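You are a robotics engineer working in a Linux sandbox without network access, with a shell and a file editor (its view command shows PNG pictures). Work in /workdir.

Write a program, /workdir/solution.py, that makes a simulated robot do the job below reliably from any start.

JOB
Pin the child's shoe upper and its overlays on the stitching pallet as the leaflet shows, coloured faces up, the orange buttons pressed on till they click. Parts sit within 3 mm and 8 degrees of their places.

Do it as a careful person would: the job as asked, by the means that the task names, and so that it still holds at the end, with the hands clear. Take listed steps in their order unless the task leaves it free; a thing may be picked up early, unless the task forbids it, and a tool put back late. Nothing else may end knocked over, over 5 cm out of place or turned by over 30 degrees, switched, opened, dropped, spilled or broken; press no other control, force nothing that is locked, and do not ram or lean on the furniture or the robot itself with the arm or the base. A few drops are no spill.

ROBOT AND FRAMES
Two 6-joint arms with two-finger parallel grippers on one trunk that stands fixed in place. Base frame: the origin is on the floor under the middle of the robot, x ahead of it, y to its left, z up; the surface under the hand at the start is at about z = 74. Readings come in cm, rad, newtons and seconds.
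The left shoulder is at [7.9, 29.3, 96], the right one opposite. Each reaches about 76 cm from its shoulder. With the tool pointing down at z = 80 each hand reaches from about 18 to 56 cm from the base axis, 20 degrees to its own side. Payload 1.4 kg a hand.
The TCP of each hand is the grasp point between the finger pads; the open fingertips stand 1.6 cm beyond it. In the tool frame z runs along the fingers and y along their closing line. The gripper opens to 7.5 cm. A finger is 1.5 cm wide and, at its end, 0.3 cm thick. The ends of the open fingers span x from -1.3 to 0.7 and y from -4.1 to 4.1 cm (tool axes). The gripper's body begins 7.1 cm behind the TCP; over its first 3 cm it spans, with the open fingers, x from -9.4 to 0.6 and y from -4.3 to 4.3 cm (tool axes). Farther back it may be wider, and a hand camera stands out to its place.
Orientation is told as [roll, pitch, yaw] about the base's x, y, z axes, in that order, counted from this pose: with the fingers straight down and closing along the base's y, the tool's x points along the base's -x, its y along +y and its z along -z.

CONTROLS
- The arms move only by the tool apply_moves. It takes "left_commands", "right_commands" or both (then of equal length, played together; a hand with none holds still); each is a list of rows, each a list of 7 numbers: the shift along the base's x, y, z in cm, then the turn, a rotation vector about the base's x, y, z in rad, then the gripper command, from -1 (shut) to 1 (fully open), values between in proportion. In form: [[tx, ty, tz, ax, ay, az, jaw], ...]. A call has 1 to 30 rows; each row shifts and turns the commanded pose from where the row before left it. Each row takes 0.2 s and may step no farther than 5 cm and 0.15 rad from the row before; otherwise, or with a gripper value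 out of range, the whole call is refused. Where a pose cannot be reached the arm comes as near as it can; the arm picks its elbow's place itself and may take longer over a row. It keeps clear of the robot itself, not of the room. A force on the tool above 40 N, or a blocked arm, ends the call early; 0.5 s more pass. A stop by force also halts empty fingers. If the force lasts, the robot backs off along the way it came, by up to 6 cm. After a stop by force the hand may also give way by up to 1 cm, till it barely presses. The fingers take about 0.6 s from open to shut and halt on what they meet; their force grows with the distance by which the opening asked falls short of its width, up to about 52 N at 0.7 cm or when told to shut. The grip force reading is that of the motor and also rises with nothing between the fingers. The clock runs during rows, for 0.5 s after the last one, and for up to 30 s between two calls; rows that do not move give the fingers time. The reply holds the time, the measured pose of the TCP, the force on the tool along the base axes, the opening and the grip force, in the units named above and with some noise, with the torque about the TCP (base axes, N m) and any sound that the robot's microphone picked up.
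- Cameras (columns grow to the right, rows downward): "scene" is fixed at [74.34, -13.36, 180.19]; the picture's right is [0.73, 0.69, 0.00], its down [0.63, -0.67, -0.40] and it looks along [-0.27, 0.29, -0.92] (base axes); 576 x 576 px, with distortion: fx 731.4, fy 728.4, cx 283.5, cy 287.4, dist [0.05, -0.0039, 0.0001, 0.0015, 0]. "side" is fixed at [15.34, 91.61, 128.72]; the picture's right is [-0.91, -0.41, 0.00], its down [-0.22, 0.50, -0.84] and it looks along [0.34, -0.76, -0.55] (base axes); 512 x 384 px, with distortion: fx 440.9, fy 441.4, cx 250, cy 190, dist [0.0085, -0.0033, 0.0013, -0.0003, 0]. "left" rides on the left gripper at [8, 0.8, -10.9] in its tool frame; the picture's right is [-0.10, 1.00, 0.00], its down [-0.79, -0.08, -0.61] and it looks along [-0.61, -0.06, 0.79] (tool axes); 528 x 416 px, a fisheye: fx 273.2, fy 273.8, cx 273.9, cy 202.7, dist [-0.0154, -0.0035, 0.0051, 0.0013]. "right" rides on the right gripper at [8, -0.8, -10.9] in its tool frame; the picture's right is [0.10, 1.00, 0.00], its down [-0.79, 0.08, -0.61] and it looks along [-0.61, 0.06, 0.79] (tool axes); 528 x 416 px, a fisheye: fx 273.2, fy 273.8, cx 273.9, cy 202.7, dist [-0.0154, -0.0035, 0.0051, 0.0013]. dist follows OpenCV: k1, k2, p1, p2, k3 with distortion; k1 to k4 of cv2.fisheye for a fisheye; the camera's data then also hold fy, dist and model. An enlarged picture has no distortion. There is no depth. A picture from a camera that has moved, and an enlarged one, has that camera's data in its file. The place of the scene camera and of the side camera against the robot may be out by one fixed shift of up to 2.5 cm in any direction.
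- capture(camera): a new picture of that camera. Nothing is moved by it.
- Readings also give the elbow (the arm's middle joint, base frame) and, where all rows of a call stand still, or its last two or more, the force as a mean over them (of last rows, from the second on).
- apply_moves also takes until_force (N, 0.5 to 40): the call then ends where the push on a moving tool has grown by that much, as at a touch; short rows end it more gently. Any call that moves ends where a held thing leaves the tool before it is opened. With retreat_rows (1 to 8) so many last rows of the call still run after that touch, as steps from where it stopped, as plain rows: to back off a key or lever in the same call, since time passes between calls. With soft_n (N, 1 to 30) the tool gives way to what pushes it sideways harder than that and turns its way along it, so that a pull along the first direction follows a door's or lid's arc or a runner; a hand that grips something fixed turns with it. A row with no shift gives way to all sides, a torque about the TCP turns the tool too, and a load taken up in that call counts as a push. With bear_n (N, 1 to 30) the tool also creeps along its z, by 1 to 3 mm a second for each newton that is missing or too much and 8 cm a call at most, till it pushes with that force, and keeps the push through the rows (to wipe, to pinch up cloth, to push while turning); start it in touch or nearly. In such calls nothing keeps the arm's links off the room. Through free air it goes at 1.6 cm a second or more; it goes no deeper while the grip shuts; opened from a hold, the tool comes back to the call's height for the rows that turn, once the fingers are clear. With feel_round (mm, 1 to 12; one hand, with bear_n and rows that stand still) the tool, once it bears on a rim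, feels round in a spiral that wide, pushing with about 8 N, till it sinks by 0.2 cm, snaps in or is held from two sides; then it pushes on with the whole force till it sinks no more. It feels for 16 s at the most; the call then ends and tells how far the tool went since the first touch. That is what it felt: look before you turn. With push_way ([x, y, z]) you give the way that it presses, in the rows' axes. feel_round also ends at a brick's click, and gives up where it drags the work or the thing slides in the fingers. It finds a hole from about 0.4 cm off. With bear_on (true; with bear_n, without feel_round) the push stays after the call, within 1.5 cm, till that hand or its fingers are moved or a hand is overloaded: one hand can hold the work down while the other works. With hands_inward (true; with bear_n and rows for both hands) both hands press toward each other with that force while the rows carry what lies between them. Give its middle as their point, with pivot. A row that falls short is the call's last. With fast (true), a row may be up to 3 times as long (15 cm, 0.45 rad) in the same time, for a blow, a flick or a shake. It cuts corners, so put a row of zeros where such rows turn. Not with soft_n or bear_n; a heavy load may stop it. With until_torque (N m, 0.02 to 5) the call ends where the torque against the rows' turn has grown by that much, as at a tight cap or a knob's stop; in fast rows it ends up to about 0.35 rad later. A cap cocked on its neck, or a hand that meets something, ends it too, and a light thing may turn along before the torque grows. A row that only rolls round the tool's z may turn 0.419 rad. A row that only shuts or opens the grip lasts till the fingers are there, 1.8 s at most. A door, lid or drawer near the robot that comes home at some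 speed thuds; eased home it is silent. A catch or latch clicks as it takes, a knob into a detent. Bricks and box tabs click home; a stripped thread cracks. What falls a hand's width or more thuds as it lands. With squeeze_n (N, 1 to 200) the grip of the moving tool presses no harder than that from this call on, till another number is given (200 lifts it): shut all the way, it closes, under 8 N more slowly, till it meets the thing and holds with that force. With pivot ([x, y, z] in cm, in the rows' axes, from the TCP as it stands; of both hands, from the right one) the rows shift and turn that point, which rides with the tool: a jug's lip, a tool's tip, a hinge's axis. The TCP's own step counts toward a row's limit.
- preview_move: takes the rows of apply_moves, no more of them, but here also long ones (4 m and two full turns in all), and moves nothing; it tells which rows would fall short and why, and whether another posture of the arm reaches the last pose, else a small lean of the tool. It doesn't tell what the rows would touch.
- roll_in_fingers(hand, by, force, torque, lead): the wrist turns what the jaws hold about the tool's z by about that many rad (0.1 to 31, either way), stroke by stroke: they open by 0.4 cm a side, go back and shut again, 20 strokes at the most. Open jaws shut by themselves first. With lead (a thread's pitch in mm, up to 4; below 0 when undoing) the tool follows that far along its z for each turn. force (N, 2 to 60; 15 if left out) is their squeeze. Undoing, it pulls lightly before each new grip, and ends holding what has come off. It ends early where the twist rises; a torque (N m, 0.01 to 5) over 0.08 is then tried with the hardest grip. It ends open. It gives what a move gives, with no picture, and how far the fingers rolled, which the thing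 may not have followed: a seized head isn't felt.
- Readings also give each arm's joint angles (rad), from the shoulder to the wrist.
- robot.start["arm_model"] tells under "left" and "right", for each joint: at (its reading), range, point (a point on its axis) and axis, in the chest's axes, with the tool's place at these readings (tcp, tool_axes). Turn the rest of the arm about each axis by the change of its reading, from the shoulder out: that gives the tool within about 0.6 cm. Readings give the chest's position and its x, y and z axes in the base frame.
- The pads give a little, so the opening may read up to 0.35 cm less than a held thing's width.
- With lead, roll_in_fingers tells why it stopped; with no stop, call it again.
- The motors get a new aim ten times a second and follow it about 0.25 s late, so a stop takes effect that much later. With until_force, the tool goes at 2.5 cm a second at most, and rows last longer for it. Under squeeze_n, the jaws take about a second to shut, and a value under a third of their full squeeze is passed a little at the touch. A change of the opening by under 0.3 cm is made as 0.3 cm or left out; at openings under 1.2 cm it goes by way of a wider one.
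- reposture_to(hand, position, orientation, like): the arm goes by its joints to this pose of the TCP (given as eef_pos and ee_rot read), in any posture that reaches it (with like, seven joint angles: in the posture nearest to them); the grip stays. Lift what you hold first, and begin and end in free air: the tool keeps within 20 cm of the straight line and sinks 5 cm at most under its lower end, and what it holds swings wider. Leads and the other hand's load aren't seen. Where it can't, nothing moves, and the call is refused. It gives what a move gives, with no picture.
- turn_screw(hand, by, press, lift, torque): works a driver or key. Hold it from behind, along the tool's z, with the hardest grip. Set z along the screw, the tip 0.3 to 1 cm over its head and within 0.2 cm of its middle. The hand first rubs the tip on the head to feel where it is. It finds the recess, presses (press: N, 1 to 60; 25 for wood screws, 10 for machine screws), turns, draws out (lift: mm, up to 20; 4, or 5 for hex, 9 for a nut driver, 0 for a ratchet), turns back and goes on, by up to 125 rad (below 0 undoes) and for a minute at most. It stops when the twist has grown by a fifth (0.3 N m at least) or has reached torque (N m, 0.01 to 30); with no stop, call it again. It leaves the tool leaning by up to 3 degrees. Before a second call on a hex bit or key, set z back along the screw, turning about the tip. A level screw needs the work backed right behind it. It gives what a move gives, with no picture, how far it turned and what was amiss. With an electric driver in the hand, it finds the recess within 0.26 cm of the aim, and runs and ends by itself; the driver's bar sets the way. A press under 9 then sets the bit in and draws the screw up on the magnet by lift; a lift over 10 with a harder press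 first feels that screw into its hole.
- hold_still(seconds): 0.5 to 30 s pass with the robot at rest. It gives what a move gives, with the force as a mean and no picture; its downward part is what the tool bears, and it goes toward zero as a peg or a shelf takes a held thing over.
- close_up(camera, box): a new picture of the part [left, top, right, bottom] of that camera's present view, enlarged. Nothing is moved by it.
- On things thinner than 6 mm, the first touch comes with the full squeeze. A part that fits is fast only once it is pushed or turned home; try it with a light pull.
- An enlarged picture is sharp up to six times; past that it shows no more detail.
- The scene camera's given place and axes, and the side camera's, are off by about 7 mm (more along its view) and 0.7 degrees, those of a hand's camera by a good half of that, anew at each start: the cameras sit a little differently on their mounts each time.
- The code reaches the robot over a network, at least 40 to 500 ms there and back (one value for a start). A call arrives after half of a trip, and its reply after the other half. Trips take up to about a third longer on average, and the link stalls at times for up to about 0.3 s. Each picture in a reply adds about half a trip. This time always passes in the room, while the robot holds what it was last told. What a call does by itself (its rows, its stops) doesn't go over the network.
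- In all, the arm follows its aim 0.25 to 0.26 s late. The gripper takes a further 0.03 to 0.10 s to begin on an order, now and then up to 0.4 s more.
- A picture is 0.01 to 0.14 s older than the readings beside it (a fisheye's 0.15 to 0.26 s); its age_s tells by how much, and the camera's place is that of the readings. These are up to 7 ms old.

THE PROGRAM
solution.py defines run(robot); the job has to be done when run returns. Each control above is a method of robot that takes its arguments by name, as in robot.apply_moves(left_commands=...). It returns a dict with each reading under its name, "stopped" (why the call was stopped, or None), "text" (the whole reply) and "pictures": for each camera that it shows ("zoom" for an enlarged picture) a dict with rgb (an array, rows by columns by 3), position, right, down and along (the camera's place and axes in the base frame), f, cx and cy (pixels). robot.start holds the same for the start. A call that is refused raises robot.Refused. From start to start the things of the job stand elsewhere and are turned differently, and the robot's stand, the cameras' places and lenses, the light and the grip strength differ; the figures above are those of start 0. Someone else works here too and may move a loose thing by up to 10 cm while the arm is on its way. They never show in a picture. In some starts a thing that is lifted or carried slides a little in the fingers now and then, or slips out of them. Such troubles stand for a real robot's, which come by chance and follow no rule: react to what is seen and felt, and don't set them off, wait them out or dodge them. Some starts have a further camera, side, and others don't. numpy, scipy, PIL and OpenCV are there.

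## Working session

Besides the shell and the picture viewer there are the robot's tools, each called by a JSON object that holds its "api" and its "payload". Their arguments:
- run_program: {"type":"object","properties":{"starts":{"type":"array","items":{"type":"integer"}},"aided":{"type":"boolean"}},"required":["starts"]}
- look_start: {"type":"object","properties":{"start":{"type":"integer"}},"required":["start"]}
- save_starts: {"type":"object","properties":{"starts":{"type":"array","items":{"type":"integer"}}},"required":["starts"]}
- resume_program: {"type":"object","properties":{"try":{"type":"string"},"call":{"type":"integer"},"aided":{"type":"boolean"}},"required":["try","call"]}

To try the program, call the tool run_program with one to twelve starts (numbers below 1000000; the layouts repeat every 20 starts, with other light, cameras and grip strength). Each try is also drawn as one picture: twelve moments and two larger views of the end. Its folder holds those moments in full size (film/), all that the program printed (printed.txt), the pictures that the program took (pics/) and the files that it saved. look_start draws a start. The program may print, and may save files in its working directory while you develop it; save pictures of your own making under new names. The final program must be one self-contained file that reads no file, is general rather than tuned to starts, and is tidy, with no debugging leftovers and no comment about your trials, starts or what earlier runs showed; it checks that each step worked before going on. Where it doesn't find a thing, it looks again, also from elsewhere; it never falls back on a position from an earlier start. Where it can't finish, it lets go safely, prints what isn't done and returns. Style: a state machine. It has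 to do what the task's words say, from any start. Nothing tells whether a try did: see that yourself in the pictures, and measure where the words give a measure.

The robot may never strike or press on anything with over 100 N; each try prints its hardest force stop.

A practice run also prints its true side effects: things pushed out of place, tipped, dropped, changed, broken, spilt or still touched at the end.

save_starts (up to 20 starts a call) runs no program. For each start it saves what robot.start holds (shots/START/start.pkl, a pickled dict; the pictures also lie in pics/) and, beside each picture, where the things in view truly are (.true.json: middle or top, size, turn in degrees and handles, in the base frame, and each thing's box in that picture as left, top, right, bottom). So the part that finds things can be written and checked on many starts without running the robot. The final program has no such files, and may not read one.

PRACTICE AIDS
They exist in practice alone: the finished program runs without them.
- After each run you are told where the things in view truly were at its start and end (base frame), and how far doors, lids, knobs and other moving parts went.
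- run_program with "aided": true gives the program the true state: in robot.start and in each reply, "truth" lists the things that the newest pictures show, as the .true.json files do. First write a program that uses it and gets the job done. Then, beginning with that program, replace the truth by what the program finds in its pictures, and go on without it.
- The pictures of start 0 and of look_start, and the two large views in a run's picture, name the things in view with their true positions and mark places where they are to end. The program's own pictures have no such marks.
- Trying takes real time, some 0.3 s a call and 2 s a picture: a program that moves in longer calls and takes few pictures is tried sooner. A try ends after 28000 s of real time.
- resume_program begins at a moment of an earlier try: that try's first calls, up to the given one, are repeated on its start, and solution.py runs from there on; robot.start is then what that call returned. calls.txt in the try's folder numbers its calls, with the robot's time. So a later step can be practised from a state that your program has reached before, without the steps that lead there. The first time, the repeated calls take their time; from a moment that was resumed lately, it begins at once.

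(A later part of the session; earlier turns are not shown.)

```bash
cd /workdir && cat src/kin.py src/vision.py
```

```text
import collections
import copy
import itertools
import math

import cv2
import numpy as np
from scipy.ndimage import gaussian_filter1d
from scipy.spatial.transform import Rotation

UP = np.array([0.0, 0.0, 1.0])
TOOL_DOWN = np.diag([-1.0, 1.0, -1.0])


# ---------------------------------------------------------------- rigid poses

def unit(v):
    return v / np.linalg.norm(v, axis=-1, keepdims=True)


def turn(vector):
    return cv2.Rodrigues(np.asarray(vector, float))[0]


def turn_vector(R):
    return Rotation.from_matrix(R).as_rotvec()


def pose(R=None, p=(0.0, 0.0, 0.0)):
    T = np.eye(4)
    if R is not None:
        T[:3, :3] = R
    T[:3, 3] = p
    return T


def flat_pose(x, y, z, yaw):
    return pose(turn([0, 0, yaw]), (x, y, z))


def inverse(T):
    return pose(T[:3, :3].T, -T[:3, :3].T @ T[:3, 3])


def carry(T, points):
    return np.asarray(points, float) @ T[:3, :3].T + T[:3, 3]


def carry_all(poses, points):
    return points @ np.swapaxes(poses[:, :3, :3], 1, 2) + poses[:, None, :3, 3]


def shifted(T, shift):
    return pose(p=shift) @ T


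def raised(T, height):
    return shifted(T, (0.0, 0.0, height))


def turned_about(T, point, vector):
    R = turn(vector)
    return pose(R, point - R @ point) @ T


def apart(a, b):
    return np.linalg.norm((a - b)[:2, 3])


def yaw_of(T):
    return math.atan2(T[1, 0] - T[0, 1], T[0, 0] + T[1, 1])


def tilt_of(T):
    return math.acos(np.clip(T[2, 2], -1, 1))


def levelled(T):
    return flat_pose(*T[:3, 3], yaw_of(T))


def tool_turn(yaw, lean):
    """Tool axes with a level closing line, the fingers leaning towards the heading `yaw`."""
    return turn([0, 0, yaw]) @ turn([0, -lean, 0]) @ TOOL_DOWN


# ---------------------------------------------------------------- arm geometry

class Chain:
    """Closed-form inverse kinematics of one arm, built from the robot's own arm model."""

    def __init__(self, model, chest):
        joints = [0, 1, 3, 4, 5, 6]
        point = np.array(model["point"])[joints] + chest
        axis = np.array(model["axis"])[joints]
        self.limits = np.array(model["range"])[joints]
        home = pose(np.array(model["tool_axes"]).T, np.array(model["tcp"]) + chest)
        wrist = point[5] + axis[5] * ((point[4] - point[5]) @ axis[5])
        self.base = np.array([point[0][0], point[0][1], point[1][2]])
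        self.offset = np.linalg.norm((point[1] - point[0])[:2])
        self.upper = np.linalg.norm(point[2] - point[1])
        self.lower = np.linalg.norm(point[3] - point[2])
        self.drop = np.linalg.norm(wrist - point[3])
        self.wrist = carry(inverse(home), wrist)
        out = unit((wrist - self.base) * [1, 1, 0])
        side = np.cross(UP, out)
        self.signs = np.sign([axis[0] @ UP, axis[1] @ side, axis[2] @ side, axis[3] @ side,
                              axis[4] @ out, axis[5] @ home[:3, 2]])
        self.zero = np.array(model["at"])[joints] - self.signs * self._shape(home)[0]

    def _shape(self, T):
        x, y, z = np.moveaxis(T[..., :3, :3] @ self.wrist + T[..., :3, 3] - self.base, -1, 0)
        heading = np.arctan2(y, x)
        cos, sin = np.cos(heading)[..., None], np.sin(heading)[..., None]
        out, side, up = cos * T[..., 0, :3] + sin * T[..., 1, :3], cos * T[..., 1, :3] - sin * T[..., 0, :3], T[..., 2, :3]
        pitch = np.arctan2(-out[..., 2], -up[..., 2])
        hinge = np.cos(pitch)[..., None] * out - np.sin(pitch)[..., None] * up
        r = np.hypot(x, y) - self.offset + self.drop * np.sin(pitch)
        h = z + self.drop * np.cos(pitch)
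        span = np.hypot(r, h)
        bend = np.arccos(np.clip((span ** 2 - self.upper ** 2 - self.lower ** 2) / (2 * self.upper * self.lower), -1, 1))
        upper = -np.arctan2(h, r) - np.arctan2(self.lower * np.sin(bend), self.upper + self.lower * np.cos(bend))
        angles = [heading, upper, bend, pitch - upper - bend, np.arcsin(np.clip(side[..., 2], -1, 1)),
                  np.arctan2(hinge[..., 1], -hinge[..., 0])]
        return np.stack(angles, -1), self.upper + self.lower - span

    def solve(self, T):
        """Joint angles for a tool pose, and how many cm the arm could still stretch."""
        angles, spare = self._shape(T)
        return self.zero + self.signs * angles, spare

    def tool(self, q):
        """The tool pose at these joint angles."""
        heading, upper, bend, flex, side, roll = self.signs * (q - self.zero)
        pitch = upper + bend + flex
        r = self.offset + self.upper * math.cos(upper) + self.lower * math.cos(upper + bend) - self.drop * math.sin(pitch)
        h = -self.upper * math.sin(upper) - self.lower * math.sin(upper + bend) - self.drop * math.cos(pitch)
        swing = turn([0, 0, heading])
        R = swing @ turn([0, pitch, 0]) @ turn([side, 0, 0]) @ TOOL_DOWN @ turn([0, 0, roll])
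        return pose(R, self.base + swing @ [r, 0, h] - R @ self.wrist)

    def margin(self, T):
        """Room left to the nearest limit, in cm of stretch or tenths of a radian."""
        q, spare = self.solve(T)
        return np.minimum(spare, 10 * np.min(np.minimum(q - self.limits[:, 0], self.limits[:, 1] - q), axis=-1))


# ---------------------------------------------------------------- pictures

def logs(rgb):
    v = np.log(rgb + 6.0)
    return v[..., 1], v[..., 0] - v[..., 1], v[..., 2] - v[..., 1]


def green(rgb):
    _, r, b = logs(rgb)
    return -r - 0.5 * b


def red(rgb):
    _, r, b = logs(rgb)
    return r + 0.8 * b


def blue(rgb):
    _, r, b = logs(rgb)
    return b - r


def orange(rgb):
    _, r, b = logs(rgb)
    return 0.7 * r - b


def white(rgb):
    g, _, b = logs(rgb)
    return 0.6 * g + 1.2 * b


def dark(rgb):
    g, _, b = logs(rgb)
    return b - 0.4 * g


def slate(rgb):
    g, _, b = logs(rgb)
    return b - 0.22 * g


class View:
    """One picture with its lens model and the camera's stated place."""

    def __init__(self, picture):
        self.rgb = picture["rgb"].astype(np.float32)
        self.size = np.array(self.rgb.shape[1::-1])
        axes = np.array([picture["right"], picture["down"], picture["along"]]).T
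        self.place = pose(Rotation.from_matrix(axes).as_matrix(), picture["position"])
        self.focal = np.array([picture["f"], picture.get("fy", picture["f"])])
        self.centre = np.array([picture["cx"], picture["cy"]]) - 0.5
        self.fisheye = picture.get("model") == "fisheye"
        self.dist = np.array(picture.get("dist", np.zeros(5)), float)
        self.hidden = np.zeros(self.rgb.shape[:2], np.uint8)
        self.hidden[cv2.blur(self.rgb.max(axis=2), (3, 3)) < 3] = 1

    def project(self, points):
        """Pixels of points given in the camera's frame."""
        k = self.dist
        if self.fisheye:
            r = np.hypot(points[..., 0], points[..., 1]) + 1e-9
            t = np.arctan2(r, points[..., 2])
            s = np.minimum(t, 1.3) ** 2
            xy = points[..., :2] * (t * (1 + s * (k[0] + s * (k[1] + s * (k[2] + s * k[3])))) / r)[..., None]
        else:
            x, y = np.moveaxis(points[..., :2] / np.maximum(points[..., 2:], 0.1), -1, 0)
            s = np.minimum(x * x + y * y, 1.0)
            gain = 1 + s * (k[0] + s * (k[1] + s * k[4]))
            xy = np.stack([x * gain + 2 * k[2] * x * y + k[3] * (s + 2 * x * x),
                           y * gain + 2 * k[3] * x * y + k[2] * (s + 2 * y * y)], -1)
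        return xy * self.focal + self.centre

    def rays(self, pixels):
        """Unit directions, in the camera's frame, of pixels."""
        pixels = np.asarray(pixels, float)
        flat = (pixels - self.centre) / self.focal
        for _ in range(6):
            if self.fisheye:
                t = np.linalg.norm(flat, axis=-1, keepdims=True) + 1e-9
                rays = np.concatenate([flat * np.sin(t) / t, np.cos(t)], -1)
            else:
                rays = unit(np.concatenate([flat, np.ones_like(flat[..., :1])], -1))
            flat = flat + (pixels - self.project(rays)) / self.focal
        return rays

    def colours(self, pixels):
        return cv2.remap(self.rgb, pixels.astype(np.float32), None, cv2.INTER_LINEAR, borderMode=cv2.BORDER_REPLICATE)

    def shows(self, pixels, border=3):
        inside = np.all((pixels >= border) & (pixels <= self.size - 1 - border), axis=-1)
        at = np.clip(np.rint(pixels), 0, self.size - 1).astype(int)
        return inside & (self.hidden[at[..., 1], at[..., 0]] == 0)

    def hide(self, outline, grow):
        """Marks what lies behind a closed outline, given in the camera's frame, as not to be searched."""
        pixels = np.rint(np.clip(self.project(outline), -4000, 4000)).astype(np.int32)
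        cv2.fillPoly(self.hidden, [pixels], 1)
        cv2.polylines(self.hidden, [pixels], True, 1, 2 + int(2 * grow * self.scale(outline.mean(axis=0))))

    def hide_solid(self, corners, grow):
        """The same for a small convex body."""
        hull = cv2.convexHull(self.project(corners).astype(np.float32), returnPoints=False)
        self.hide(corners[hull[:, 0]], grow)

    def copy(self):
        twin = copy.copy(self)
        twin.hidden = self.hidden.copy()
        return twin

    def scale(self, point):
        """Pixels per cm at a point given in the camera's frame."""
        return self.focal[0] / np.linalg.norm(point)


# ---------------------------------------------------------------- marks that a model is matched by

def ring(centre, radius, count=16):
    angles = np.arange(count) * 2 * math.pi / count
    return np.asarray(centre, float) + radius * np.c_[np.cos(angles), np.sin(angles)]


def at_height(points, z):
    return np.c_[points, np.full(len(points), z)]


def spread(corners, step, closed=True):
    """Evenly spaced points along a polyline, with the normals on its right-hand side."""
    corners = np.asarray(corners, float)
    path = np.vstack([corners, corners[:1]]) if closed else corners
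    sides = np.diff(path, axis=0)
    ends = np.r_[0, np.cumsum(np.linalg.norm(sides, axis=1))]
    count = max(int(round(ends[-1] / step)), 2)
    along = (np.arange(count) + 0.5) * ends[-1] / count
    side = unit(sides[np.searchsorted(ends, along) - 1])
    points = np.stack([np.interp(along, ends, column) for column in path.T], -1)
    return points, np.c_[side[:, 1], -side[:, 0]]


def peak_offset(values, index):
    """Sub-sample place of each row's peak at `index`."""
    rows = np.arange(len(values))
    index = np.clip(index, 1, values.shape[1] - 2)
    a, b, c = values[rows, index - 1], values[rows, index], values[rows, index + 1]
    return index + np.clip(0.5 * (a - c) / np.minimum(a - 2 * b + c, -1e-6), -1, 1)


class Edge:
    """An anticlockwise outline where the colour `tone` ends; `thick` is the depth of its side wall."""

    fine = False

    def __init__(self, corners, z, thick, tone, step, contrast=0.12, sigma=0.5, closed=True):
        points, normals = spread(corners, step, closed)
        self.points, self.normals = at_height(points, z), at_height(normals, 0)
        self.thick, self.tone, self.contrast, self.sigma = thick, tone, contrast, sigma

    def silhouette(self, eye):
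        """Samples of the outline seen from `eye`: points, directions along and across it, and the top's edge."""
        facing = np.sum((eye - self.points) * self.normals, axis=1) > 0
        return self.points - np.outer(facing, UP) * self.thick, np.cross(UP, self.normals), self.normals, self.points

    def profiles(self, view, T, reach):
        """The visible samples, and the steps across them at which colours are compared."""
        points, along, across, top = self.silhouette(inverse(T)[:3, 3])
        pixels = view.project(carry(T, points))
        along, across, top = (view.project(carry(T, p)) - pixels for p in (points + 0.01 * along, points + 0.01 * across, top))
        normals = unit(along[:, ::-1] * [1, -1] + 1e-12)
        normals *= np.sign(np.sum(normals * across, axis=1, keepdims=True))
        seen = view.shows(pixels) & view.shows(pixels + 2 * normals) & view.shows(pixels - 2 * normals)
        steps = np.arange(-2 * int(reach + 4), 2 * int(reach + 4) + 1) / 2.0
        return points[seen], pixels[seen], normals[seen], -np.sum(top * normals, axis=1)[seen], steps

    @staticmethod
    def across(view, pixels, normals, steps):
        line = pixels[:, None] + normals[:, None] * steps[None, :, None]
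        side = normals[:, None, ::-1] * [1, -1]
        return sum(view.colours(line + k * side) for k in (-1, 0, 1)) / 3, view.shows(line, 1)

    def match(self, view, T, reach):
        points, pixels, normals, wall, steps = self.profiles(view, T, reach)
        if not len(points):
            return None
        rgb, seen = self.across(view, pixels, normals, steps)
        width = 2.0 if reach < 8 else 3.5
        fall = -gaussian_filter1d(self.tone(rgb), width, axis=1, order=1) * width * 2.5
        score = np.tanh(fall / (3 * self.contrast))
        if self.thick:
            shade = -gaussian_filter1d(logs(rgb)[0], width, axis=1, order=1) * width * 2.5
            inner = np.clip(np.arange(len(steps)) - np.rint(2 * wall)[:, None].astype(int), 0, len(steps) - 1)
            score += 0.4 * np.tanh(np.take_along_axis(shade, inner, 1) / 0.3) * (wall[:, None] > 3) * (score > 0.2)
        score = np.where(seen & (np.abs(steps) <= reach), score * (1 - 0.35 * (steps / reach) ** 2), -1)
        best = np.argmax(score, axis=1)
        slope = np.linalg.norm(gaussian_filter1d(rgb, 1.6, axis=1, order=1), axis=2)
        near = np.abs(np.arange(len(steps)) - best[:, None]) <= 3
        place = peak_offset(slope, np.argmax(slope * near, axis=1))
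        found = fall[np.arange(len(best)), best] > self.contrast
        return Matches(view, points, pixels + normals * (steps[0] + place / 2)[:, None], normals, found, self.sigma)


class LooseEdge(Edge):
    """The outline of something with a little play, of use only in pictures too coarse to show the play."""

    def match(self, view, T, reach):
        return super().match(view, T, reach) if view.fisheye else None


class Drum(Edge):
    """The outline of a cylinder whose top edge is rounded off."""

    def __init__(self, radius, height, rounding, tone, contrast):
        super().__init__(ring((0, 0), radius, 64), 0.0, 0.0, tone, 2 * math.pi * radius / 64, contrast)
        self.radius, self.height, self.rounding = radius, height, rounding

    def silhouette(self, eye):
        out = self.normals
        sight = eye - self.radius * out + self.rounding * UP
        facing = np.sum(sight * out, axis=1)
        bulge = unit(out * abs(sight[0, 2]) + np.outer(np.maximum(-facing, 0), UP))
        top = (self.radius - self.rounding) * out + self.rounding * (bulge - UP)
        ends = np.where(((facing > 0) == (sight[0, 2] > 0))[:, None], self.radius * out - self.height * UP, top)
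        half = math.acos(min(1.0, self.radius / np.linalg.norm(eye[:2])))
        sides = np.repeat([turn([0, 0, math.atan2(eye[1], eye[0]) + a])[:, 0] for a in (-half, half)], 10, 0)
        walls = self.radius * sides - np.outer(np.tile(np.linspace(self.rounding, self.height, 12)[1:-1], 2), UP)
        points = np.vstack([ends, walls])
        return points, np.vstack([np.cross(UP, out), np.tile(UP, (20, 1))]), np.vstack([out, sides]), points


class Rim(Edge):
    """A hole's or an eyelet's rim, which may be lighter or darker than what surrounds it."""

    fine = True

    def __init__(self, centres, radius, z, sigma=0.5):
        circle = ring((0, 0), 1.0, 12)
        self.points = at_height(np.vstack([np.add(c, radius * circle) for c in centres]), z)
        self.normals = at_height(np.tile(circle, (len(centres), 1)), 0)
        self.thick, self.sigma, self.radius = 0.0, sigma, radius

    def match(self, view, T, reach):
        points, pixels, normals, _, steps = self.profiles(view, T, reach)
        if not len(points) or view.scale(carry(T, points[0])) * self.radius < 7:
            return None
        rgb, _ = self.across(view, pixels, normals, steps)
        slope = np.linalg.norm(gaussian_filter1d(rgb, 1.6, axis=1, order=1), axis=2)
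        best = np.argmax(np.sqrt(slope) * np.maximum(1 - 0.7 * (steps / reach) ** 2, 0), axis=1)
        found = slope[np.arange(len(best)), best] > 2.0
        return Matches(view, points, pixels + normals * (steps[0] + peak_offset(slope, best) / 2)[:, None], normals, found, self.sigma)


class Line(Edge):
    """A thin white printed line."""

    def __init__(self, corners, z, step, width):
        super().__init__(corners, z, 0.0, None, step, sigma=0.4)
        self.width = width

    def match(self, view, T, reach):
        points, pixels, normals, _, steps = self.profiles(view, T, reach + 3)
        if not len(points):
            return None
        rgb, seen = self.across(view, pixels, normals, steps)
        light = rgb[..., 0] + rgb[..., 2] + 12
        half = max(1.0, 0.5 * self.width * view.scale(carry(T, points.mean(axis=0))))
        core = gaussian_filter1d(light, 1.4 * half, axis=1)
        gap = int(round(2 * half + 4))
        ridge = np.log(core / np.maximum(np.roll(core, gap, 1), np.roll(core, -gap, 1)))
        score = np.where(seen & (np.abs(steps) <= reach), np.tanh(ridge / 0.3) * (1 - 0.35 * (steps / reach) ** 2), -1)
        best = np.argmax(score, axis=1)
        near = np.abs(np.arange(len(steps)) - best[:, None]) <= 2
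        place = peak_offset(core, np.argmax(core * near, axis=1))
        found = ridge[np.arange(len(best)), best] > 0.07
        return Matches(view, points, pixels + normals * (steps[0] + place / 2)[:, None], normals, found, self.sigma)


class Tips:
    """The flat tips of upright pins: a bright spot tells where a pin is sideways, its far rim where it ends."""

    fine = True

    def __init__(self, points, radius, sigma=0.35):
        self.points, self.radius, self.sigma = np.asarray(points, float), radius, sigma

    def bright_spot(self, view, pixel, axes, reach):
        half = int(2.2 * np.linalg.norm(axes, 2) + 3)
        grid = np.dstack(np.meshgrid(*[np.arange(-half, half + 0.1, 0.5)] * 2))
        r = np.sqrt(np.einsum("...i,ij,...j", grid, np.linalg.inv(axes.T @ axes + 1.2 * np.eye(2)), grid))
        disc, halo = np.clip(1.25 - r, 0, 0.5), np.clip(0.45 - np.abs(r - 1.6), 0, 1)
        span = half + int(reach) + 2
        light = view.colours(pixel + np.dstack(np.meshgrid(*[np.arange(-span, span + 0.1, 0.5)] * 2))).min(axis=2) + 6
        inner, outer = (cv2.matchTemplate(light, (k / k.sum()).astype(np.float32), cv2.TM_CCORR) for k in (disc, halo))
        gain = inner - outer
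        i, j = np.unravel_index(np.argmax(gain), gain.shape)
        place = np.array([peak_offset(gain[i:i + 1], np.array([j]))[0], peak_offset(gain.T[j:j + 1], np.array([i]))[0]])
        found = inner[i, j] > 1.15 * outer[i, j] and 0 < min(i, j) and max(i, j) < len(gain) - 1
        return pixel + (place - (len(gain) - 1) / 2) / 2, found

    def match(self, view, T, reach):
        rows = []
        for point in self.points:
            rim = point + self.radius * unit((point - inverse(T)[:3, 3]) * [1, 1, 0])
            pixel, *near = view.project(carry(T, point + self.radius * np.vstack([np.zeros(3), np.eye(3)])))
            if not view.shows(pixel + ring((0, 0), 3, 4)).all():
                continue
            axes, along = np.array(near[:2]) - pixel, unit(near[2] - pixel)
            spot, found = self.bright_spot(view, pixel, axes, reach)
            steps = np.arange(-3, 2 * np.linalg.norm(axes, 2) + 4, 0.5)
            fall = -gaussian_filter1d(view.colours((spot + np.outer(steps, along))[None]).min(axis=2), 1.2, axis=1, order=1)
            end = spot + along * (steps[0] + peak_offset(fall, np.argmax(fall, axis=1))[0] / 2)
            rows += [(point, spot, along[::-1] * [1, -1], found), (rim, end, along, found)]
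        return Matches(view, *map(np.array, zip(*rows)), self.sigma) if rows else None


class Matches:
    """Model points and where a picture shows them, along one direction each."""

    def __init__(self, view, points, pixels, normals, found, sigma):
        self.view, self.sigma, self.tried = view, sigma, len(points)
        self.points, self.pixels, self.normals = points[found], pixels[found], normals[found]

    def misses(self, T):
        return np.sum((self.view.project(carry(T, self.points)) - self.pixels) * self.normals, axis=1)


class Fit:
    """The pose, in a camera's frame, at which a model's marks agree best with that camera's pictures.

    `slack` tells how far the guess may be out, in cm along and radians about the model's own axes;
    marks are looked for up to `within` cm from where the guess puts them.
    """

    def __init__(self, views, marks, guess, slack, within, pivot=(0.0, 0.0, 0.0)):
        self.guess, self.slack, self.pivot = guess, np.asarray(slack, float), np.asarray(pivot, float)
        self.change = np.zeros(6)
        self.spread = np.diag(self.slack ** 2)
        self.refine(views, marks, within)

    @property
    def pose(self):
        return self.pose_at(self.change)

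    def pose_at(self, change):
        R = turn(change[3:])
        return self.guess @ pose(R, change[:3] + self.pivot - R @ self.pivot)

    def refine(self, views, marks, within):
        reaches = np.array([within * view.scale(carry(self.pose, self.pivot)) for view in views])
        while True:
            reaches = np.clip(reaches, 2.0, 60.0)
            T = self.pose
            found = [(mark, mark.match(view, T, reach), reach) for view, reach in zip(views, reaches)
                     for mark in marks if reach <= 5 or not mark.fine]
            self.matches = [(mark, m) for mark, m, _ in found if m is not None]
            self.settle([(m, reach) for _, m, reach in found if m is not None and len(m.points)])
            if reaches.max() <= 2.0:
                return
            reaches *= 0.55

    def settle(self, groups):
        if not groups:
            return
        reach, sigma = np.repeat([(reach, m.sigma) for m, reach in groups], [len(m.points) for m, _ in groups], 0).T

        def misses(change):
            T = self.pose_at(change)
            return np.concatenate([m.misses(T) for m, _ in groups])

        miss = misses(self.change)
        J = np.stack([misses(self.change + 1e-4 * e) - miss for e in np.eye(6)], 1) / 1e-4
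        for part in (1.0, 0.7, 0.5, 0.35, 0.25, 0.25):
            weight = (1 + (miss / np.maximum(part * reach, 0.8)) ** 2) ** -2 / (sigma * reach / 2) ** 2
            self.spread = np.linalg.inv(J.T @ (J * weight[:, None]) + np.diag(self.slack ** -2))
            self.change = self.change - self.spread @ (J.T @ (weight * miss) + self.change / self.slack ** 2)
            miss = misses(self.change)

    def agreeing(self, only=None):
        """How many of the visible samples agree with the pose, and how many were visible."""
        groups = [m for mark, m in self.matches if only is None or mark in only]
        return sum(int(np.sum(np.abs(m.misses(self.pose)) < 1.3)) for m in groups), sum(m.tried for m in groups)

    def share(self, only=None):
        good, tried = self.agreeing(only)
        return good / (tried + 4)

    def merit(self):
        good, tried = self.agreeing()
        return good - 0.4 * tried

    def doubt(self, point):
        """Standard error, in cm, of a model point's place."""
        J = np.c_[np.eye(3), np.cross(np.eye(3), np.asarray(point) - self.pivot).T]
        return math.sqrt(np.trace(J @ self.spread @ J.T))


def search(view, camera, kind, middle, span, count):
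    """The likeliest level poses of a kind of thing up to `span` cm from `middle`, the best first."""
    pitch = kind.pitch
    rim = int(kind.radius / pitch) + 2
    half = np.ceil(np.broadcast_to(span, 2) / pitch).astype(int)
    x, y = np.meshgrid(*[middle[k] + pitch * np.arange(-half[k] - rim, half[k] + rim + 1) for k in (0, 1)], indexing="ij")
    local = carry(inverse(camera), np.dstack([x, y, np.full_like(x, middle[2])]))
    pixels = view.project(local)
    seen = cv2.erode(np.uint8(view.shows(pixels, 1) & (local[..., 2] > 1)), np.ones((3, 3)))
    slope = np.array(np.gradient(cv2.GaussianBlur(kind.tone(view.colours(pixels)), (0, 0), 1.2))) * 3.3
    slope = np.float32(slope * seen / np.hypot(np.hypot(*slope), 2 * kind.contrast))
    points, normals = spread(kind.outline, kind.length / 44)
    yaws = np.linspace(0, 2 * math.pi / kind.symmetry, 1 + int(2 * math.pi / kind.symmetry * kind.radius / (1.6 * pitch)), False)
    scores = np.zeros((len(yaws), *(2 * half + 1)), np.float32)
    for score, yaw in zip(scores, yaws):
        R = turn([0, 0, yaw])[:2, :2]
        for (i, j), normal in zip(np.rint(points @ R.T / pitch).astype(int) + rim, np.float32(normals @ R.T)):
            window = slope[:, i:i + score.shape[0], j:j + score.shape[1]]
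            score -= normal[0] * window[0] + normal[1] * window[1]
    best, poses = scores.max(axis=0) / len(points), []
    while len(poses) < count and best.max() > 0.2:
        i, j = np.unravel_index(np.argmax(best), best.shape)
        poses.append(flat_pose(x[i + rim, j + rim], y[i + rim, j + rim], middle[2], yaws[np.argmax(scores[:, i, j])]))
        cv2.circle(best, (int(j), int(i)), int(max(1.5, kind.radius / 3) / pitch), 0, -1)
    return poses


class BareTable:
    """A map of how much empty table top there is round each point, from a picture of the whole bench."""

    PITCH, CORNER, SHAPE = 0.25, np.array([18.0, -36.0]), (192, 360)

    def __init__(self, view, camera, height, known):
        """`known` are points (x, y) most of which lie on the bare top."""
        grid = self.CORNER + self.PITCH * np.dstack(np.indices(self.SHAPE))
        pixels = view.project(carry(inverse(camera), np.dstack([grid, np.full(self.SHAPE, height)])))
        g, r, b = logs(cv2.GaussianBlur(view.colours(pixels), (0, 0), 1.0))
        at = self.cells(known)
        g, r, b = (c - np.median(c[at]) for c in (g, r, b))
        plain = np.hypot(*np.gradient(g)) < 0.05
        like = (np.abs(r) < 0.06) & (np.abs(b + 0.5 * r) < 0.06) & (g > -0.8) & plain & view.shows(pixels)
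        labels = cv2.connectedComponents(cv2.morphologyEx(np.uint8(like), cv2.MORPH_OPEN, np.ones((3, 3))), connectivity=4)[1]
        bare = np.isin(labels, np.flatnonzero(np.bincount(labels[at]) > 4)) & (labels > 0)
        self.map = cv2.distanceTransform(np.pad(np.uint8(bare), 1), cv2.DIST_L2, 5)[1:-1, 1:-1] * self.PITCH

    def cells(self, points):
        index = np.clip(np.rint((points[..., :2] - self.CORNER) / self.PITCH), 0, np.array(self.SHAPE) - 1).astype(int)
        return index[..., 0], index[..., 1]

    def room(self, points):
        """The least distance from the points in each row to anything but bare table."""
        return self.map[self.cells(points)].min(axis=-1)

    def spots(self, kind, height, near, within):
        """Level poses, up to `within` cm from a point, at which a thing fits."""
        shape = np.vstack([at_height(spread(kind.outline, 0.6)[0], 0), kind.inside])
        centres = self.CORNER + self.PITCH * np.argwhere(self.map[::2, ::2] > 0) * 2
        centres = centres[np.linalg.norm(centres - near, axis=1) < within]
        spots = []
        for yaw in np.arange(0, 2 * math.pi, math.pi / 12):
            T = flat_pose(0, 0, height, yaw) @ pose(p=-shape.mean(axis=0))
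            margin = self.room(centres[:, None] + carry(T, shape)[:, :2])
            while len(margin) and margin.max() > 0.2:
                k = np.argmax(margin)
                spots.append(shifted(T, (*centres[k], 0)))
                margin[np.linalg.norm(centres - centres[k], axis=1) < 3.5] = 0
        return np.reshape(spots, (-1, 4, 4))


class Camera:
    """One of the robot's cameras, fixed at the pose `camera`."""

    def __init__(self, robot, name):
        self.robot, self.name = robot, name

    def view(self, reply):
        return View(next(iter(reply["pictures"].values())))

    def look(self):
        return self.view(self.robot.capture(camera=self.name))

    def zoom(self, wide, points):
        """An enlarged picture of points given in the camera's frame."""
        pixels = wide.project(points)
        half = min(max(44, 0.55 * np.ptp(pixels, axis=0).max() + 10), wide.size.min() / 2)
        middle = np.clip((pixels.min(axis=0) + pixels.max(axis=0)) / 2, half, wide.size - half)
        return self.view(self.robot.close_up(camera=self.name, box=[int(v) for v in (*(middle - half), *(middle + half))]))

    def sharpen(self, wide, fit, kind):
        """Refines a fit in an enlarged picture; returns both pictures."""
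        views = [wide, self.zoom(wide, carry(fit.pose, np.vstack(kind.rims)))]
        fit.refine(views, kind.marks, max(0.15, 4 / wide.scale(fit.pose[:3, 3])))
        return views
```

```bash
cd /workdir && cat src/shapes.py src/hand.py
```

```text
# ---------------------------------------------------------------- the things of the job (cm)
# A thing's frame lies in its top face. The toe of the pallet, the vamp and the toe cap points along -y.

ROUND = 12


def mirrored(half):
    return np.array(half + [(-x, y) for x, y in reversed(half)])


class Kind:
    """A sort of thing: its shape, how it shows in a picture and where it can be pinched.

    A grip is the middle between the fingers, the heading of their closing line, the width there and a cost.
    `tapered` grips are those on edges that are not parallel.
    """

    def __init__(self, name, outline, thick, tone, contrast, pitch, symmetry=1, holes=(), eyes=(), grips=(), tapered=(), edge=None):
        self.name, self.outline, self.thick, self.tone, self.contrast = name, np.array(outline), thick, tone, contrast
        self.pitch, self.symmetry, self.grips, self.tapered = pitch, symmetry, [*grips, *tapered], tapered
        self.holes = at_height(np.reshape(holes, (-1, 2)), -thick)
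        self.radius = np.linalg.norm(self.outline, axis=1).max()
        self.length = cv2.arcLength(np.float32(outline), True)
        grid = np.reshape(np.mgrid[-12:12:1.2, -12:12:1.2], (2, -1)).T
        self.inside = at_height([p for p in grid if cv2.pointPolygonTest(np.float32(outline), tuple(p), False) > 0], 0)
        self.edge = edge or Edge(outline, 0.0, thick, tone, self.length / 110, contrast)
        self.marks = [self.edge] + [Rim(centres, radius, 0.0) for centres, radius in eyes]
        self.rims = [at_height(spread(outline, 0.3)[0], z) for z in (0.0, -thick)]

    def covers(self, place, other):
        """Whether a thing of this kind at one place leaves no room for the middle of another."""
        point = (inverse(place) @ other)[:2, 3]
        return cv2.pointPolygonTest(np.float32(self.outline), tuple(point), True) > -0.9

    def alike(self, place):
        """The poses in which the thing looks just as it does at this place."""
        return [place @ flat_pose(0, 0, 0, 2 * math.pi * k / self.symmetry) for k in range(self.symmetry)]

    def nearest_alike(self, place, like):
        turned = yaw_of(inverse(place) @ like)
        step = 2 * math.pi / self.symmetry
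        return place @ flat_pose(0, 0, 0, turned if self.symmetry == ROUND else step * round(turned / step))


PINS = np.array([(0.0, -7.19), (-4.715, -5.58), (4.715, -5.58), (-3.02, 0.345), (3.02, 0.345), (-2.595, 6.34),
                 (2.595, 6.34), (-5.48, 5.0), (5.48, 5.0), (-7.655, 4.69), (7.655, 4.69)])
PIN_HEIGHT, HOLE_RADIUS = 1.39, 0.26
TOE_HOLES, PANEL_HOLES = [(0.0, 0.0), (-4.715, 1.6), (4.715, 1.6)], [(0.0, -1.1), (0.0, 1.1)]
EYELETS = [(x, 0.0) for x in (-3.0, -1.5, 0.0, 1.5, 3.0)]

PALLET = Kind("pallet", mirrored([(11.78, -11.78), (11.78, 11.78)]), 1.0, green, 0.08, 0.5, symmetry=4)
VAMP = Kind(
    "vamp",
    np.vstack([(-0.76, 0.0), mirrored([
        (-1.335, 0.42), (-1.515, 1.14), (-1.405, 1.85), (-1.235, 2.5), (-0.73, 4.06), (-0.44, 5.24), (-0.33, 6.11),
        (-0.37, 6.77), (-0.61, 7.585), (-0.97, 8.235), (-1.365, 8.81), (-2.59, 9.52), (-3.22, 9.71), (-3.88, 9.76),
        (-4.635, 9.68), (-7.19, 9.13), (-9.58, 8.74), (-9.75, 8.63), (-9.81, 8.4), (-8.715, 3.67), (-7.835, -0.5),
        (-7.55, -1.64), (-7.02, -3.39), (-6.6, -4.62), (-6.03, -5.81), (-5.325, -6.855), (-4.415, -7.745),
        (-3.24, -8.385), (-1.955, -8.655), (-0.62, -8.74)])]),
    0.38, slate, 0.07, 0.4, holes=PINS,
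    grips=[((4.55, 0.48), -12.5, 6.82, 0.0), ((-4.56, 0.32), 12.5, 6.76, 0.0)])
TOE_CAP = Kind(
    "toe cap",
    mirrored([(0.62, -1.55), (1.95, -1.46), (3.23, -1.19), (4.4, -0.54), (5.31, 0.36), (6.01, 1.4), (6.58, 2.62),
              (7.08, 4.16), (7.05, 4.31), (6.92, 4.4), (6.05, 4.4), (5.94, 4.33), (5.62, 3.9), (5.15, 3.42),
              (4.62, 2.98), (4.04, 2.61), (3.55, 2.36), (2.9, 2.09), (2.05, 1.83), (1.3, 1.69), (0.4, 1.6)]),
    0.28, white, 0.08, 0.25, holes=TOE_HOLES, eyes=[(TOE_HOLES, HOLE_RADIUS)],
    grips=[((0.0, 0.03), 90.0, 3.17, 0.0), ((-2.0, 0.2), 79.0, 3.2, 0.3), ((2.0, 0.2), 101.0, 3.2, 0.3)],
    tapered=[((side * x, y), 90 + side * angle, width, cost) for side in (-1, 1) for x, y, angle, width, cost in
             [(3.8, 0.8, 23.0, 3.15, 1.0), (5.0, 1.7, 33.0, 2.65, 2.5), (5.75, 2.6, 43.0, 2.1, 3.5), (6.0, 3.2, 68.0, 1.9, 4.5)]])
EYESTAY = Kind(
    "eyestay",
    mirrored([(3.5, -0.9), (3.73, -0.86), (3.92, -0.73), (4.05, -0.53), (4.1, -0.3), (4.1, 0.3), (4.05, 0.53),
              (3.92, 0.73), (3.73, 0.86), (3.5, 0.9)]),
    0.28, red, 0.15, 0.2, symmetry=2, holes=EYELETS[::4], eyes=[(EYELETS, 0.44)],
    grips=[((0.0, 0.0), 90.0, 1.8, 0.0), ((-1.5, 0.0), 90.0, 1.8, 1.5), ((1.5, 0.0), 90.0, 1.8, 1.5)])
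PANEL = Kind(
    "side panel",
    mirrored([(1.1, -2.1), (1.27, -2.06), (1.4, -1.97), (1.49, -1.82), (2.54, 1.56), (2.55, 1.78), (2.45, 1.99),
              (2.29, 2.08), (2.15, 2.1)]),
    0.28, blue, 0.15, 0.2, holes=PANEL_HOLES, eyes=[(PANEL_HOLES, HOLE_RADIUS)],
    grips=[((0.0, 0.0), 90.0, 4.2, 0.0)], tapered=[((0.0, 1.67), 0.0, 5.1, 4.0)])
BUTTON = Kind("button", ring((0, 0), 1.0, 48), 1.33, orange, 0.2, 0.2, symmetry=ROUND, holes=[(0.0, 0.0)],
              grips=[((0.0, 0.0), angle, 2.0, 0.0) for angle in range(0, 180, 15)], edge=Drum(1.0, 1.33, 0.15, orange, 0.2))

PRINTED_LINE = Line(VAMP.outline, 0.0, 0.4, 0.12)
PIN_TIPS = Tips(at_height(PINS, PIN_HEIGHT), 0.1)
PINNED_VAMP = LooseEdge(VAMP.outline, VAMP.thick, VAMP.thick, slate, 0.6, VAMP.contrast, sigma=0.8)


def measure_pallet(eye, views, place, marks):
    """The pallet's fit, or None: it is looked for at `place`, then along the line of sight, then by its outline.

    `marks` begin with the outline.
    """
    guess = inverse(eye.camera) @ place
    near = np.clip(carry(inverse(place), eye.tool[:3, 3]) * [1, 1, 0], -8, 8)
    sight = unit((carry(place, near) - eye.camera[:3, 3]) * [1, 1, 0]) @ eye.camera[:3, :3]

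    def along_sight(starts, shifts):
        return [Fit(views, marks, shifted(T, k * sight), [0.3] * 3 + [0.02] * 3, 0.35, near) for T in starts for k in shifts]

    def by_outline(starts):
        fits = [Fit(views, marks[:1], inverse(eye.camera) @ T, [1.0] * 3 + [0.05] * 3, 1.2) for T in starts]
        return [PALLET.nearest_alike(fit.pose, guess) for fit in sorted(fits, key=Fit.share)[-2:]]

    def sound(fit, least):
        inner, visible = fit.agreeing(marks[1:])
        return fit.share(marks[:1]) > least + 0.2 and inner >= least * (visible - 6) and fit.doubt(near) < 0.045

    best = max(along_sight([guess], (0, -0.55, 0.55, -1.1, 1.1)), key=Fit.merit)
    if not sound(best, 0.55):
        best = max([best] + along_sight([guess] + by_outline([place]), np.arange(-3, 3.1, 0.6)), key=Fit.merit)
    if not sound(best, 0.4):
        found = by_outline(search(views[0], eye.camera, PALLET, place[:3, 3], 14, 4))
        best = max([best] + along_sight(found, (0, -0.55, 0.55)), key=Fit.merit)
    say(" pallet", (eye.camera @ best.pose)[:3, 3], [best.agreeing([m]) for m in marks], "doubt %.3f" % best.doubt(near), sound(best, 0.35), fit=best)
    return best if sound(best, 0.35) else None


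# ---------------------------------------------------------------- one arm with its gripper and camera

OPEN = 7.5
FINGER_CORNER = np.array([0.65, 0.0, 1.6])
FINGER_FACE = pose(np.array([[0.0, 0, 1], [1, 0, 0], [0, 1, 0]]), (0.65, 0, 0))
RUN_UP = np.array([0.012, 0.034, 0.034, -0.055, 0.012, 0.016])
SWING = np.array([0, 1, 0, -1, 0, 0])
BULK, BULK_RADII = np.array([(8.0, 0, -10.9), (0, 0, -9.0), (-9.4, 0, -9.0)]), np.array([2.9, 6.3, 6.3])
TRUNK_FRONT, TRUNK_SIDE = 15.7, 46.0


def finger_marks(gap):
    marks = []
    for line, step in (([(1.38, -2.7), (0.843, -1.38)], 0.1), ([(0.75, -1.1), (0.323, 1.4)], 0.1),
                       ([(0.2, 1.6), (0.08, 1.6)], 0.03)):
        line = np.array(line) + [gap / 2, 0]
        marks += [Edge(side, 0, 0, dark, step, 0.08, closed=False) for side in (line, (line * [-1, 1])[::-1])]
    return marks


def gripper_solids(gap):
    """The gripper's body and convex slices of both fingers, as corners in the tool's frame."""
    z = np.array([1.6, 0.2, -1.2, -2.7, -4.2, -5.7, -7.2])
    outer = gap / 2 + np.interp(-z, [-1.6, 1.2, 2.7, 7.2], [0.3, 0.77, 1.38, 3.5])
    far = -0.55 - 0.9 * (1.6 - z)
    cuts = np.array([[(0.65, o, h), (0.65, gap / 2, h), (f, gap / 2, h)] for h, o, f in zip(z, outer, far)])
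    body = np.array(list(itertools.product((0.6, -9.4), (-5.2, 5.2), (-6.0, -10.0))))
    return [body] + [np.vstack(cuts[k:k + 2]) * [1, side, 1] for k in range(len(z) - 1) for side in (-1, 1)]


class Blocked(Exception):
    """A move was stopped or fell short."""


class Hand(Camera):
    """Moves are given as true tool poses; the readings' tilt and shift and the joints' friction are allowed for."""

    def __init__(self, robot, side):
        super().__init__(robot, side)
        self.chain = Chain(robot.start["arm_model"][side], np.array(robot.start["chest position"]))
        self.clicked = False
        self.note(robot.start)
        self.aim, self.jaw, self.lags = self.read, 1.0, [np.zeros(6)]
        self.level, self.bias = np.eye(3), np.zeros(3)
        self.mount = inverse(self.read) @ View(robot.start["pictures"][side]).place
        self.calibrated = self.anchored = False

    def note(self, reply):
        self.read = pose(Rotation.from_euler("xyz", reply[self.name + "_ee_rot"]).as_matrix() @ TOOL_DOWN,
                         reply[self.name + "_eef_pos"])
        self.gap, self.force = reply[self.name + "_finger_gap"], reply[self.name + "_force"]
        self.clicked |= any(sound in str(reply.get("heard")) for sound in ("snap", "click"))

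    @property
    def tool(self):
        return pose(self.level @ self.read[:3, :3], self.read[:3, 3] - self.bias)

    @property
    def camera(self):
        return self.tool @ self.mount

    def as_read(self, T):
        T = T.copy()
        T[..., :3, :3] = self.level.T @ T[..., :3, :3]
        T[..., :3, 3] += self.bias
        return T

    def joints(self, T):
        return self.chain.solve(T)[0]

    def room(self, T):
        return self.chain.margin(self.as_read(T))

    def clearance(self, tools):
        """For each low tool pose, how far the hand and its camera stay from the trunk."""
        x, y, _ = np.moveaxis(carry_all(self.as_read(tools), BULK), -1, 0)
        return (np.maximum(x - TRUNK_FRONT, np.abs(y) - TRUNK_SIDE) - BULK_RADII).min(axis=-1)

    # ---- moving

    def play(self, poses, **options):
        """Takes the commanded pose through `poses`, a row each; tells whether all were within reach."""
        rows = [[*map(float, b[:3, 3] - a[:3, 3]), *map(float, turn_vector(b[:3, :3] @ a[:3, :3].T)), self.jaw]
                for a, b in zip([self.aim] + poses, poses)]
        for first in range(0, len(rows), 30):
            reply = self.robot.apply_moves(**{self.name + "_commands": rows[first:first + 30]}, **options)
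            self.note(reply)
            if reply["stopped"] or "out of reach" in reply["text"]:
                say("SHORT", [l for l in reply["text"].split("\n") if "out of reach" in l])
                self.aim = self.read
                if reply["stopped"] or np.linalg.norm((poses[-1] - self.read)[:3, 3]) > 2.0:
                    raise Blocked(reply["stopped"] or "the pose is out of reach")
                return False
        self.aim = poses[-1]
        return True

    def settle(self):
        """Waits till the arm has stopped swaying."""
        for _ in range(5):
            before = self.read
            self.note(self.robot.hold_still(seconds=0.5))
            if np.linalg.norm((self.read - before)[:3, 3]) < 0.03:
                return

    def between(self, a, b, pace):
        """Poses from a to b that swing with the joints, at a steadily changing height."""
        qa, qb = self.joints(a), self.joints(b)
        length = np.linalg.norm(b[:3, 3] - a[:3, 3])
        for count in itertools.count(max(1, math.ceil(length / pace))):
            poses = [self.chain.tool(qa + (qb - qa) * k / count) for k in range(1, count)] + [b]
            for k, T in enumerate(poses[:-1], 1):
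                T[2, 3] = a[2, 3] + (b[2, 3] - a[2, 3]) * k / count
            steps = [inverse(p) @ q for p, q in zip([a] + poses, poses)]
            if all(np.linalg.norm(s[:3, 3]) < 4.8 and np.linalg.norm(turn_vector(s[:3, :3])) < 0.14 for s in steps):
                return poses

    def through(self, stops, pace):
        return [T for a, b in zip([self.aim] + stops, stops) for T in self.between(a, b, pace)]

    def go(self, goal, via=(), pace=3.5):
        """A move through free air. It ends with the same short run-up every time, so that each joint
        stops on the same side of its friction and of its play, and notes how far the joints then trail."""
        again = np.linalg.norm((goal - self.tool)[:3, 3]) < 2.0
        end = self.joints(self.as_read(goal)) + np.mean(self.lags, axis=0)
        run_up = [self.chain.tool(end - self.chain.signs * RUN_UP * part) for part in (1, 1, 0.65, 0.35, 0.15, 0.04, 0)]
        reached = self.play(self.through([self.as_read(T) for T in via] + run_up[:1], pace) + run_up[1:])
        self.settle()
        if reached:
            self.lags = (self.lags[-3:] if again else []) + [end - self.joints(self.read)]

    def steer(self, goal, points, within):
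        """Repeats a move till the readings put these points of the tool's frame where the goal has them."""
        for again in range(5):
            self.go(goal)
            off = carry(self.tool, points) - carry(goal, points)
            say("  steer", off.mean(axis=0), "%.2f" % np.linalg.norm(off[:, :2], axis=1).max())
            if np.linalg.norm(off[:, :2], axis=1).max() < within * (1 + 0.2 * again) and np.abs(off[:, 2]).max() < 0.25:
                return

    def swing(self, height, pace):
        """Shifts the commanded pose up or down with the elbow at rest, so that its friction plays no part."""
        q, way = self.joints(self.aim), self.chain.signs * SWING
        rate = (self.chain.tool(q + 0.01 * way) - self.chain.tool(q))[2, 3] / 0.01
        self.play(self.through([self.chain.tool(q + way * height / rate)], pace))
        self.settle()

    def sink(self, depth, pushes=1):
        """Goes on down from where `go` ended, into touch if need be."""
        goal = self.read[2, 3] - depth
        for _ in range(pushes):
            if self.read[2, 3] > goal + 0.15:
                self.swing(goal - self.read[2, 3], 0.25)

    def rise(self, height):
        goal = self.read[2, 3] + height
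        for _ in range(3):
            if self.read[2, 3] < goal - 0.3:
                self.swing(goal + 0.5 - min(self.read[2, 3], self.aim[2, 3]), 0.8)

    def travel(self, goal, height, pace=3.5):
        """Up to `height`, across, and down to the goal."""
        here = self.tool
        far = apart(goal, here) > 2 or np.linalg.norm(turn_vector(goal[:3, :3] @ here[:3, :3].T)) > 0.3
        self.go(goal, [self.eased(raised(T, height - T[2, 3]), most=0.3) for T in (here, goal) if far and T[2, 3] < height - 0.5], pace)

    def eased(self, T, most=0.08):
        """The pose, leant outwards by no more than `most` radians if the arm falls short of it."""
        axis = unit(np.cross(T[:3, 3] - self.chain.base, UP))
        options = [turned_about(T, T[:3, 3], axis * angle) for angle in np.arange(0, most + 0.001, 0.005)]
        return options[np.argmax(np.minimum(self.room(np.array(options)), 0.35))]

    def open_to(self, gap, squeeze=None):
        self.jaw = float(np.clip(2 * gap / OPEN - 1, -1, 1))
        self.play([self.aim], **({"squeeze_n": squeeze} if squeeze else {}))

    # ---- looking

    def view(self, reply):
        view = super().view(reply)
        view.bare = view.copy()
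        for corners in gripper_solids(self.gap):
            view.hide_solid(carry(inverse(self.mount), corners), 0.06 if self.calibrated else 0.5)
        return view

    def calibrate(self, wide):
        """Finds how the camera sits on the hand from the outline of the open fingers."""
        marks, guess = finger_marks(self.gap), inverse(self.mount) @ FINGER_FACE
        slack = [1.0, 1.0, 1.0, 0.002, 0.002, 0.002]
        fit = max((Fit([wide.bare], marks, guess @ pose(p=shift), slack, 0.7)
                   for shift in itertools.product((-0.8, 0, 0.8), (-0.8, 0.8), (-0.8, 0.8))), key=Fit.share)
        close = self.zoom(wide, carry(fit.pose, np.vstack([m.points for m in marks])))
        fit.refine([wide.bare, close.bare], marks, 0.1)
        if fit.share() > 0.8:
            self.mount, self.calibrated = FINGER_FACE @ inverse(fit.pose), True

    def anchor(self, seen, place):
        """Corrects the readings by a level thing at a known place, which the camera sees at the pose `seen`.

        A large difference in plan is taken to mean that the thing has been moved.
        """
        self.level = turn(np.cross((self.camera @ seen)[:3, 2], UP)) @ self.level
        twist = yaw_of(place @ inverse(self.camera @ seen))
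        if not self.anchored and abs(twist) < 0.15:
            self.level = turn([0, 0, twist]) @ self.level
        off = (self.camera @ seen - place)[:3, 3]
        unmoved = np.linalg.norm(off[:2]) < 2.5 if self.anchored else np.linalg.norm((self.bias + off)[:2]) < 6.5
        self.bias = self.bias + off * (1 if unmoved else UP)
        self.anchored = True
```

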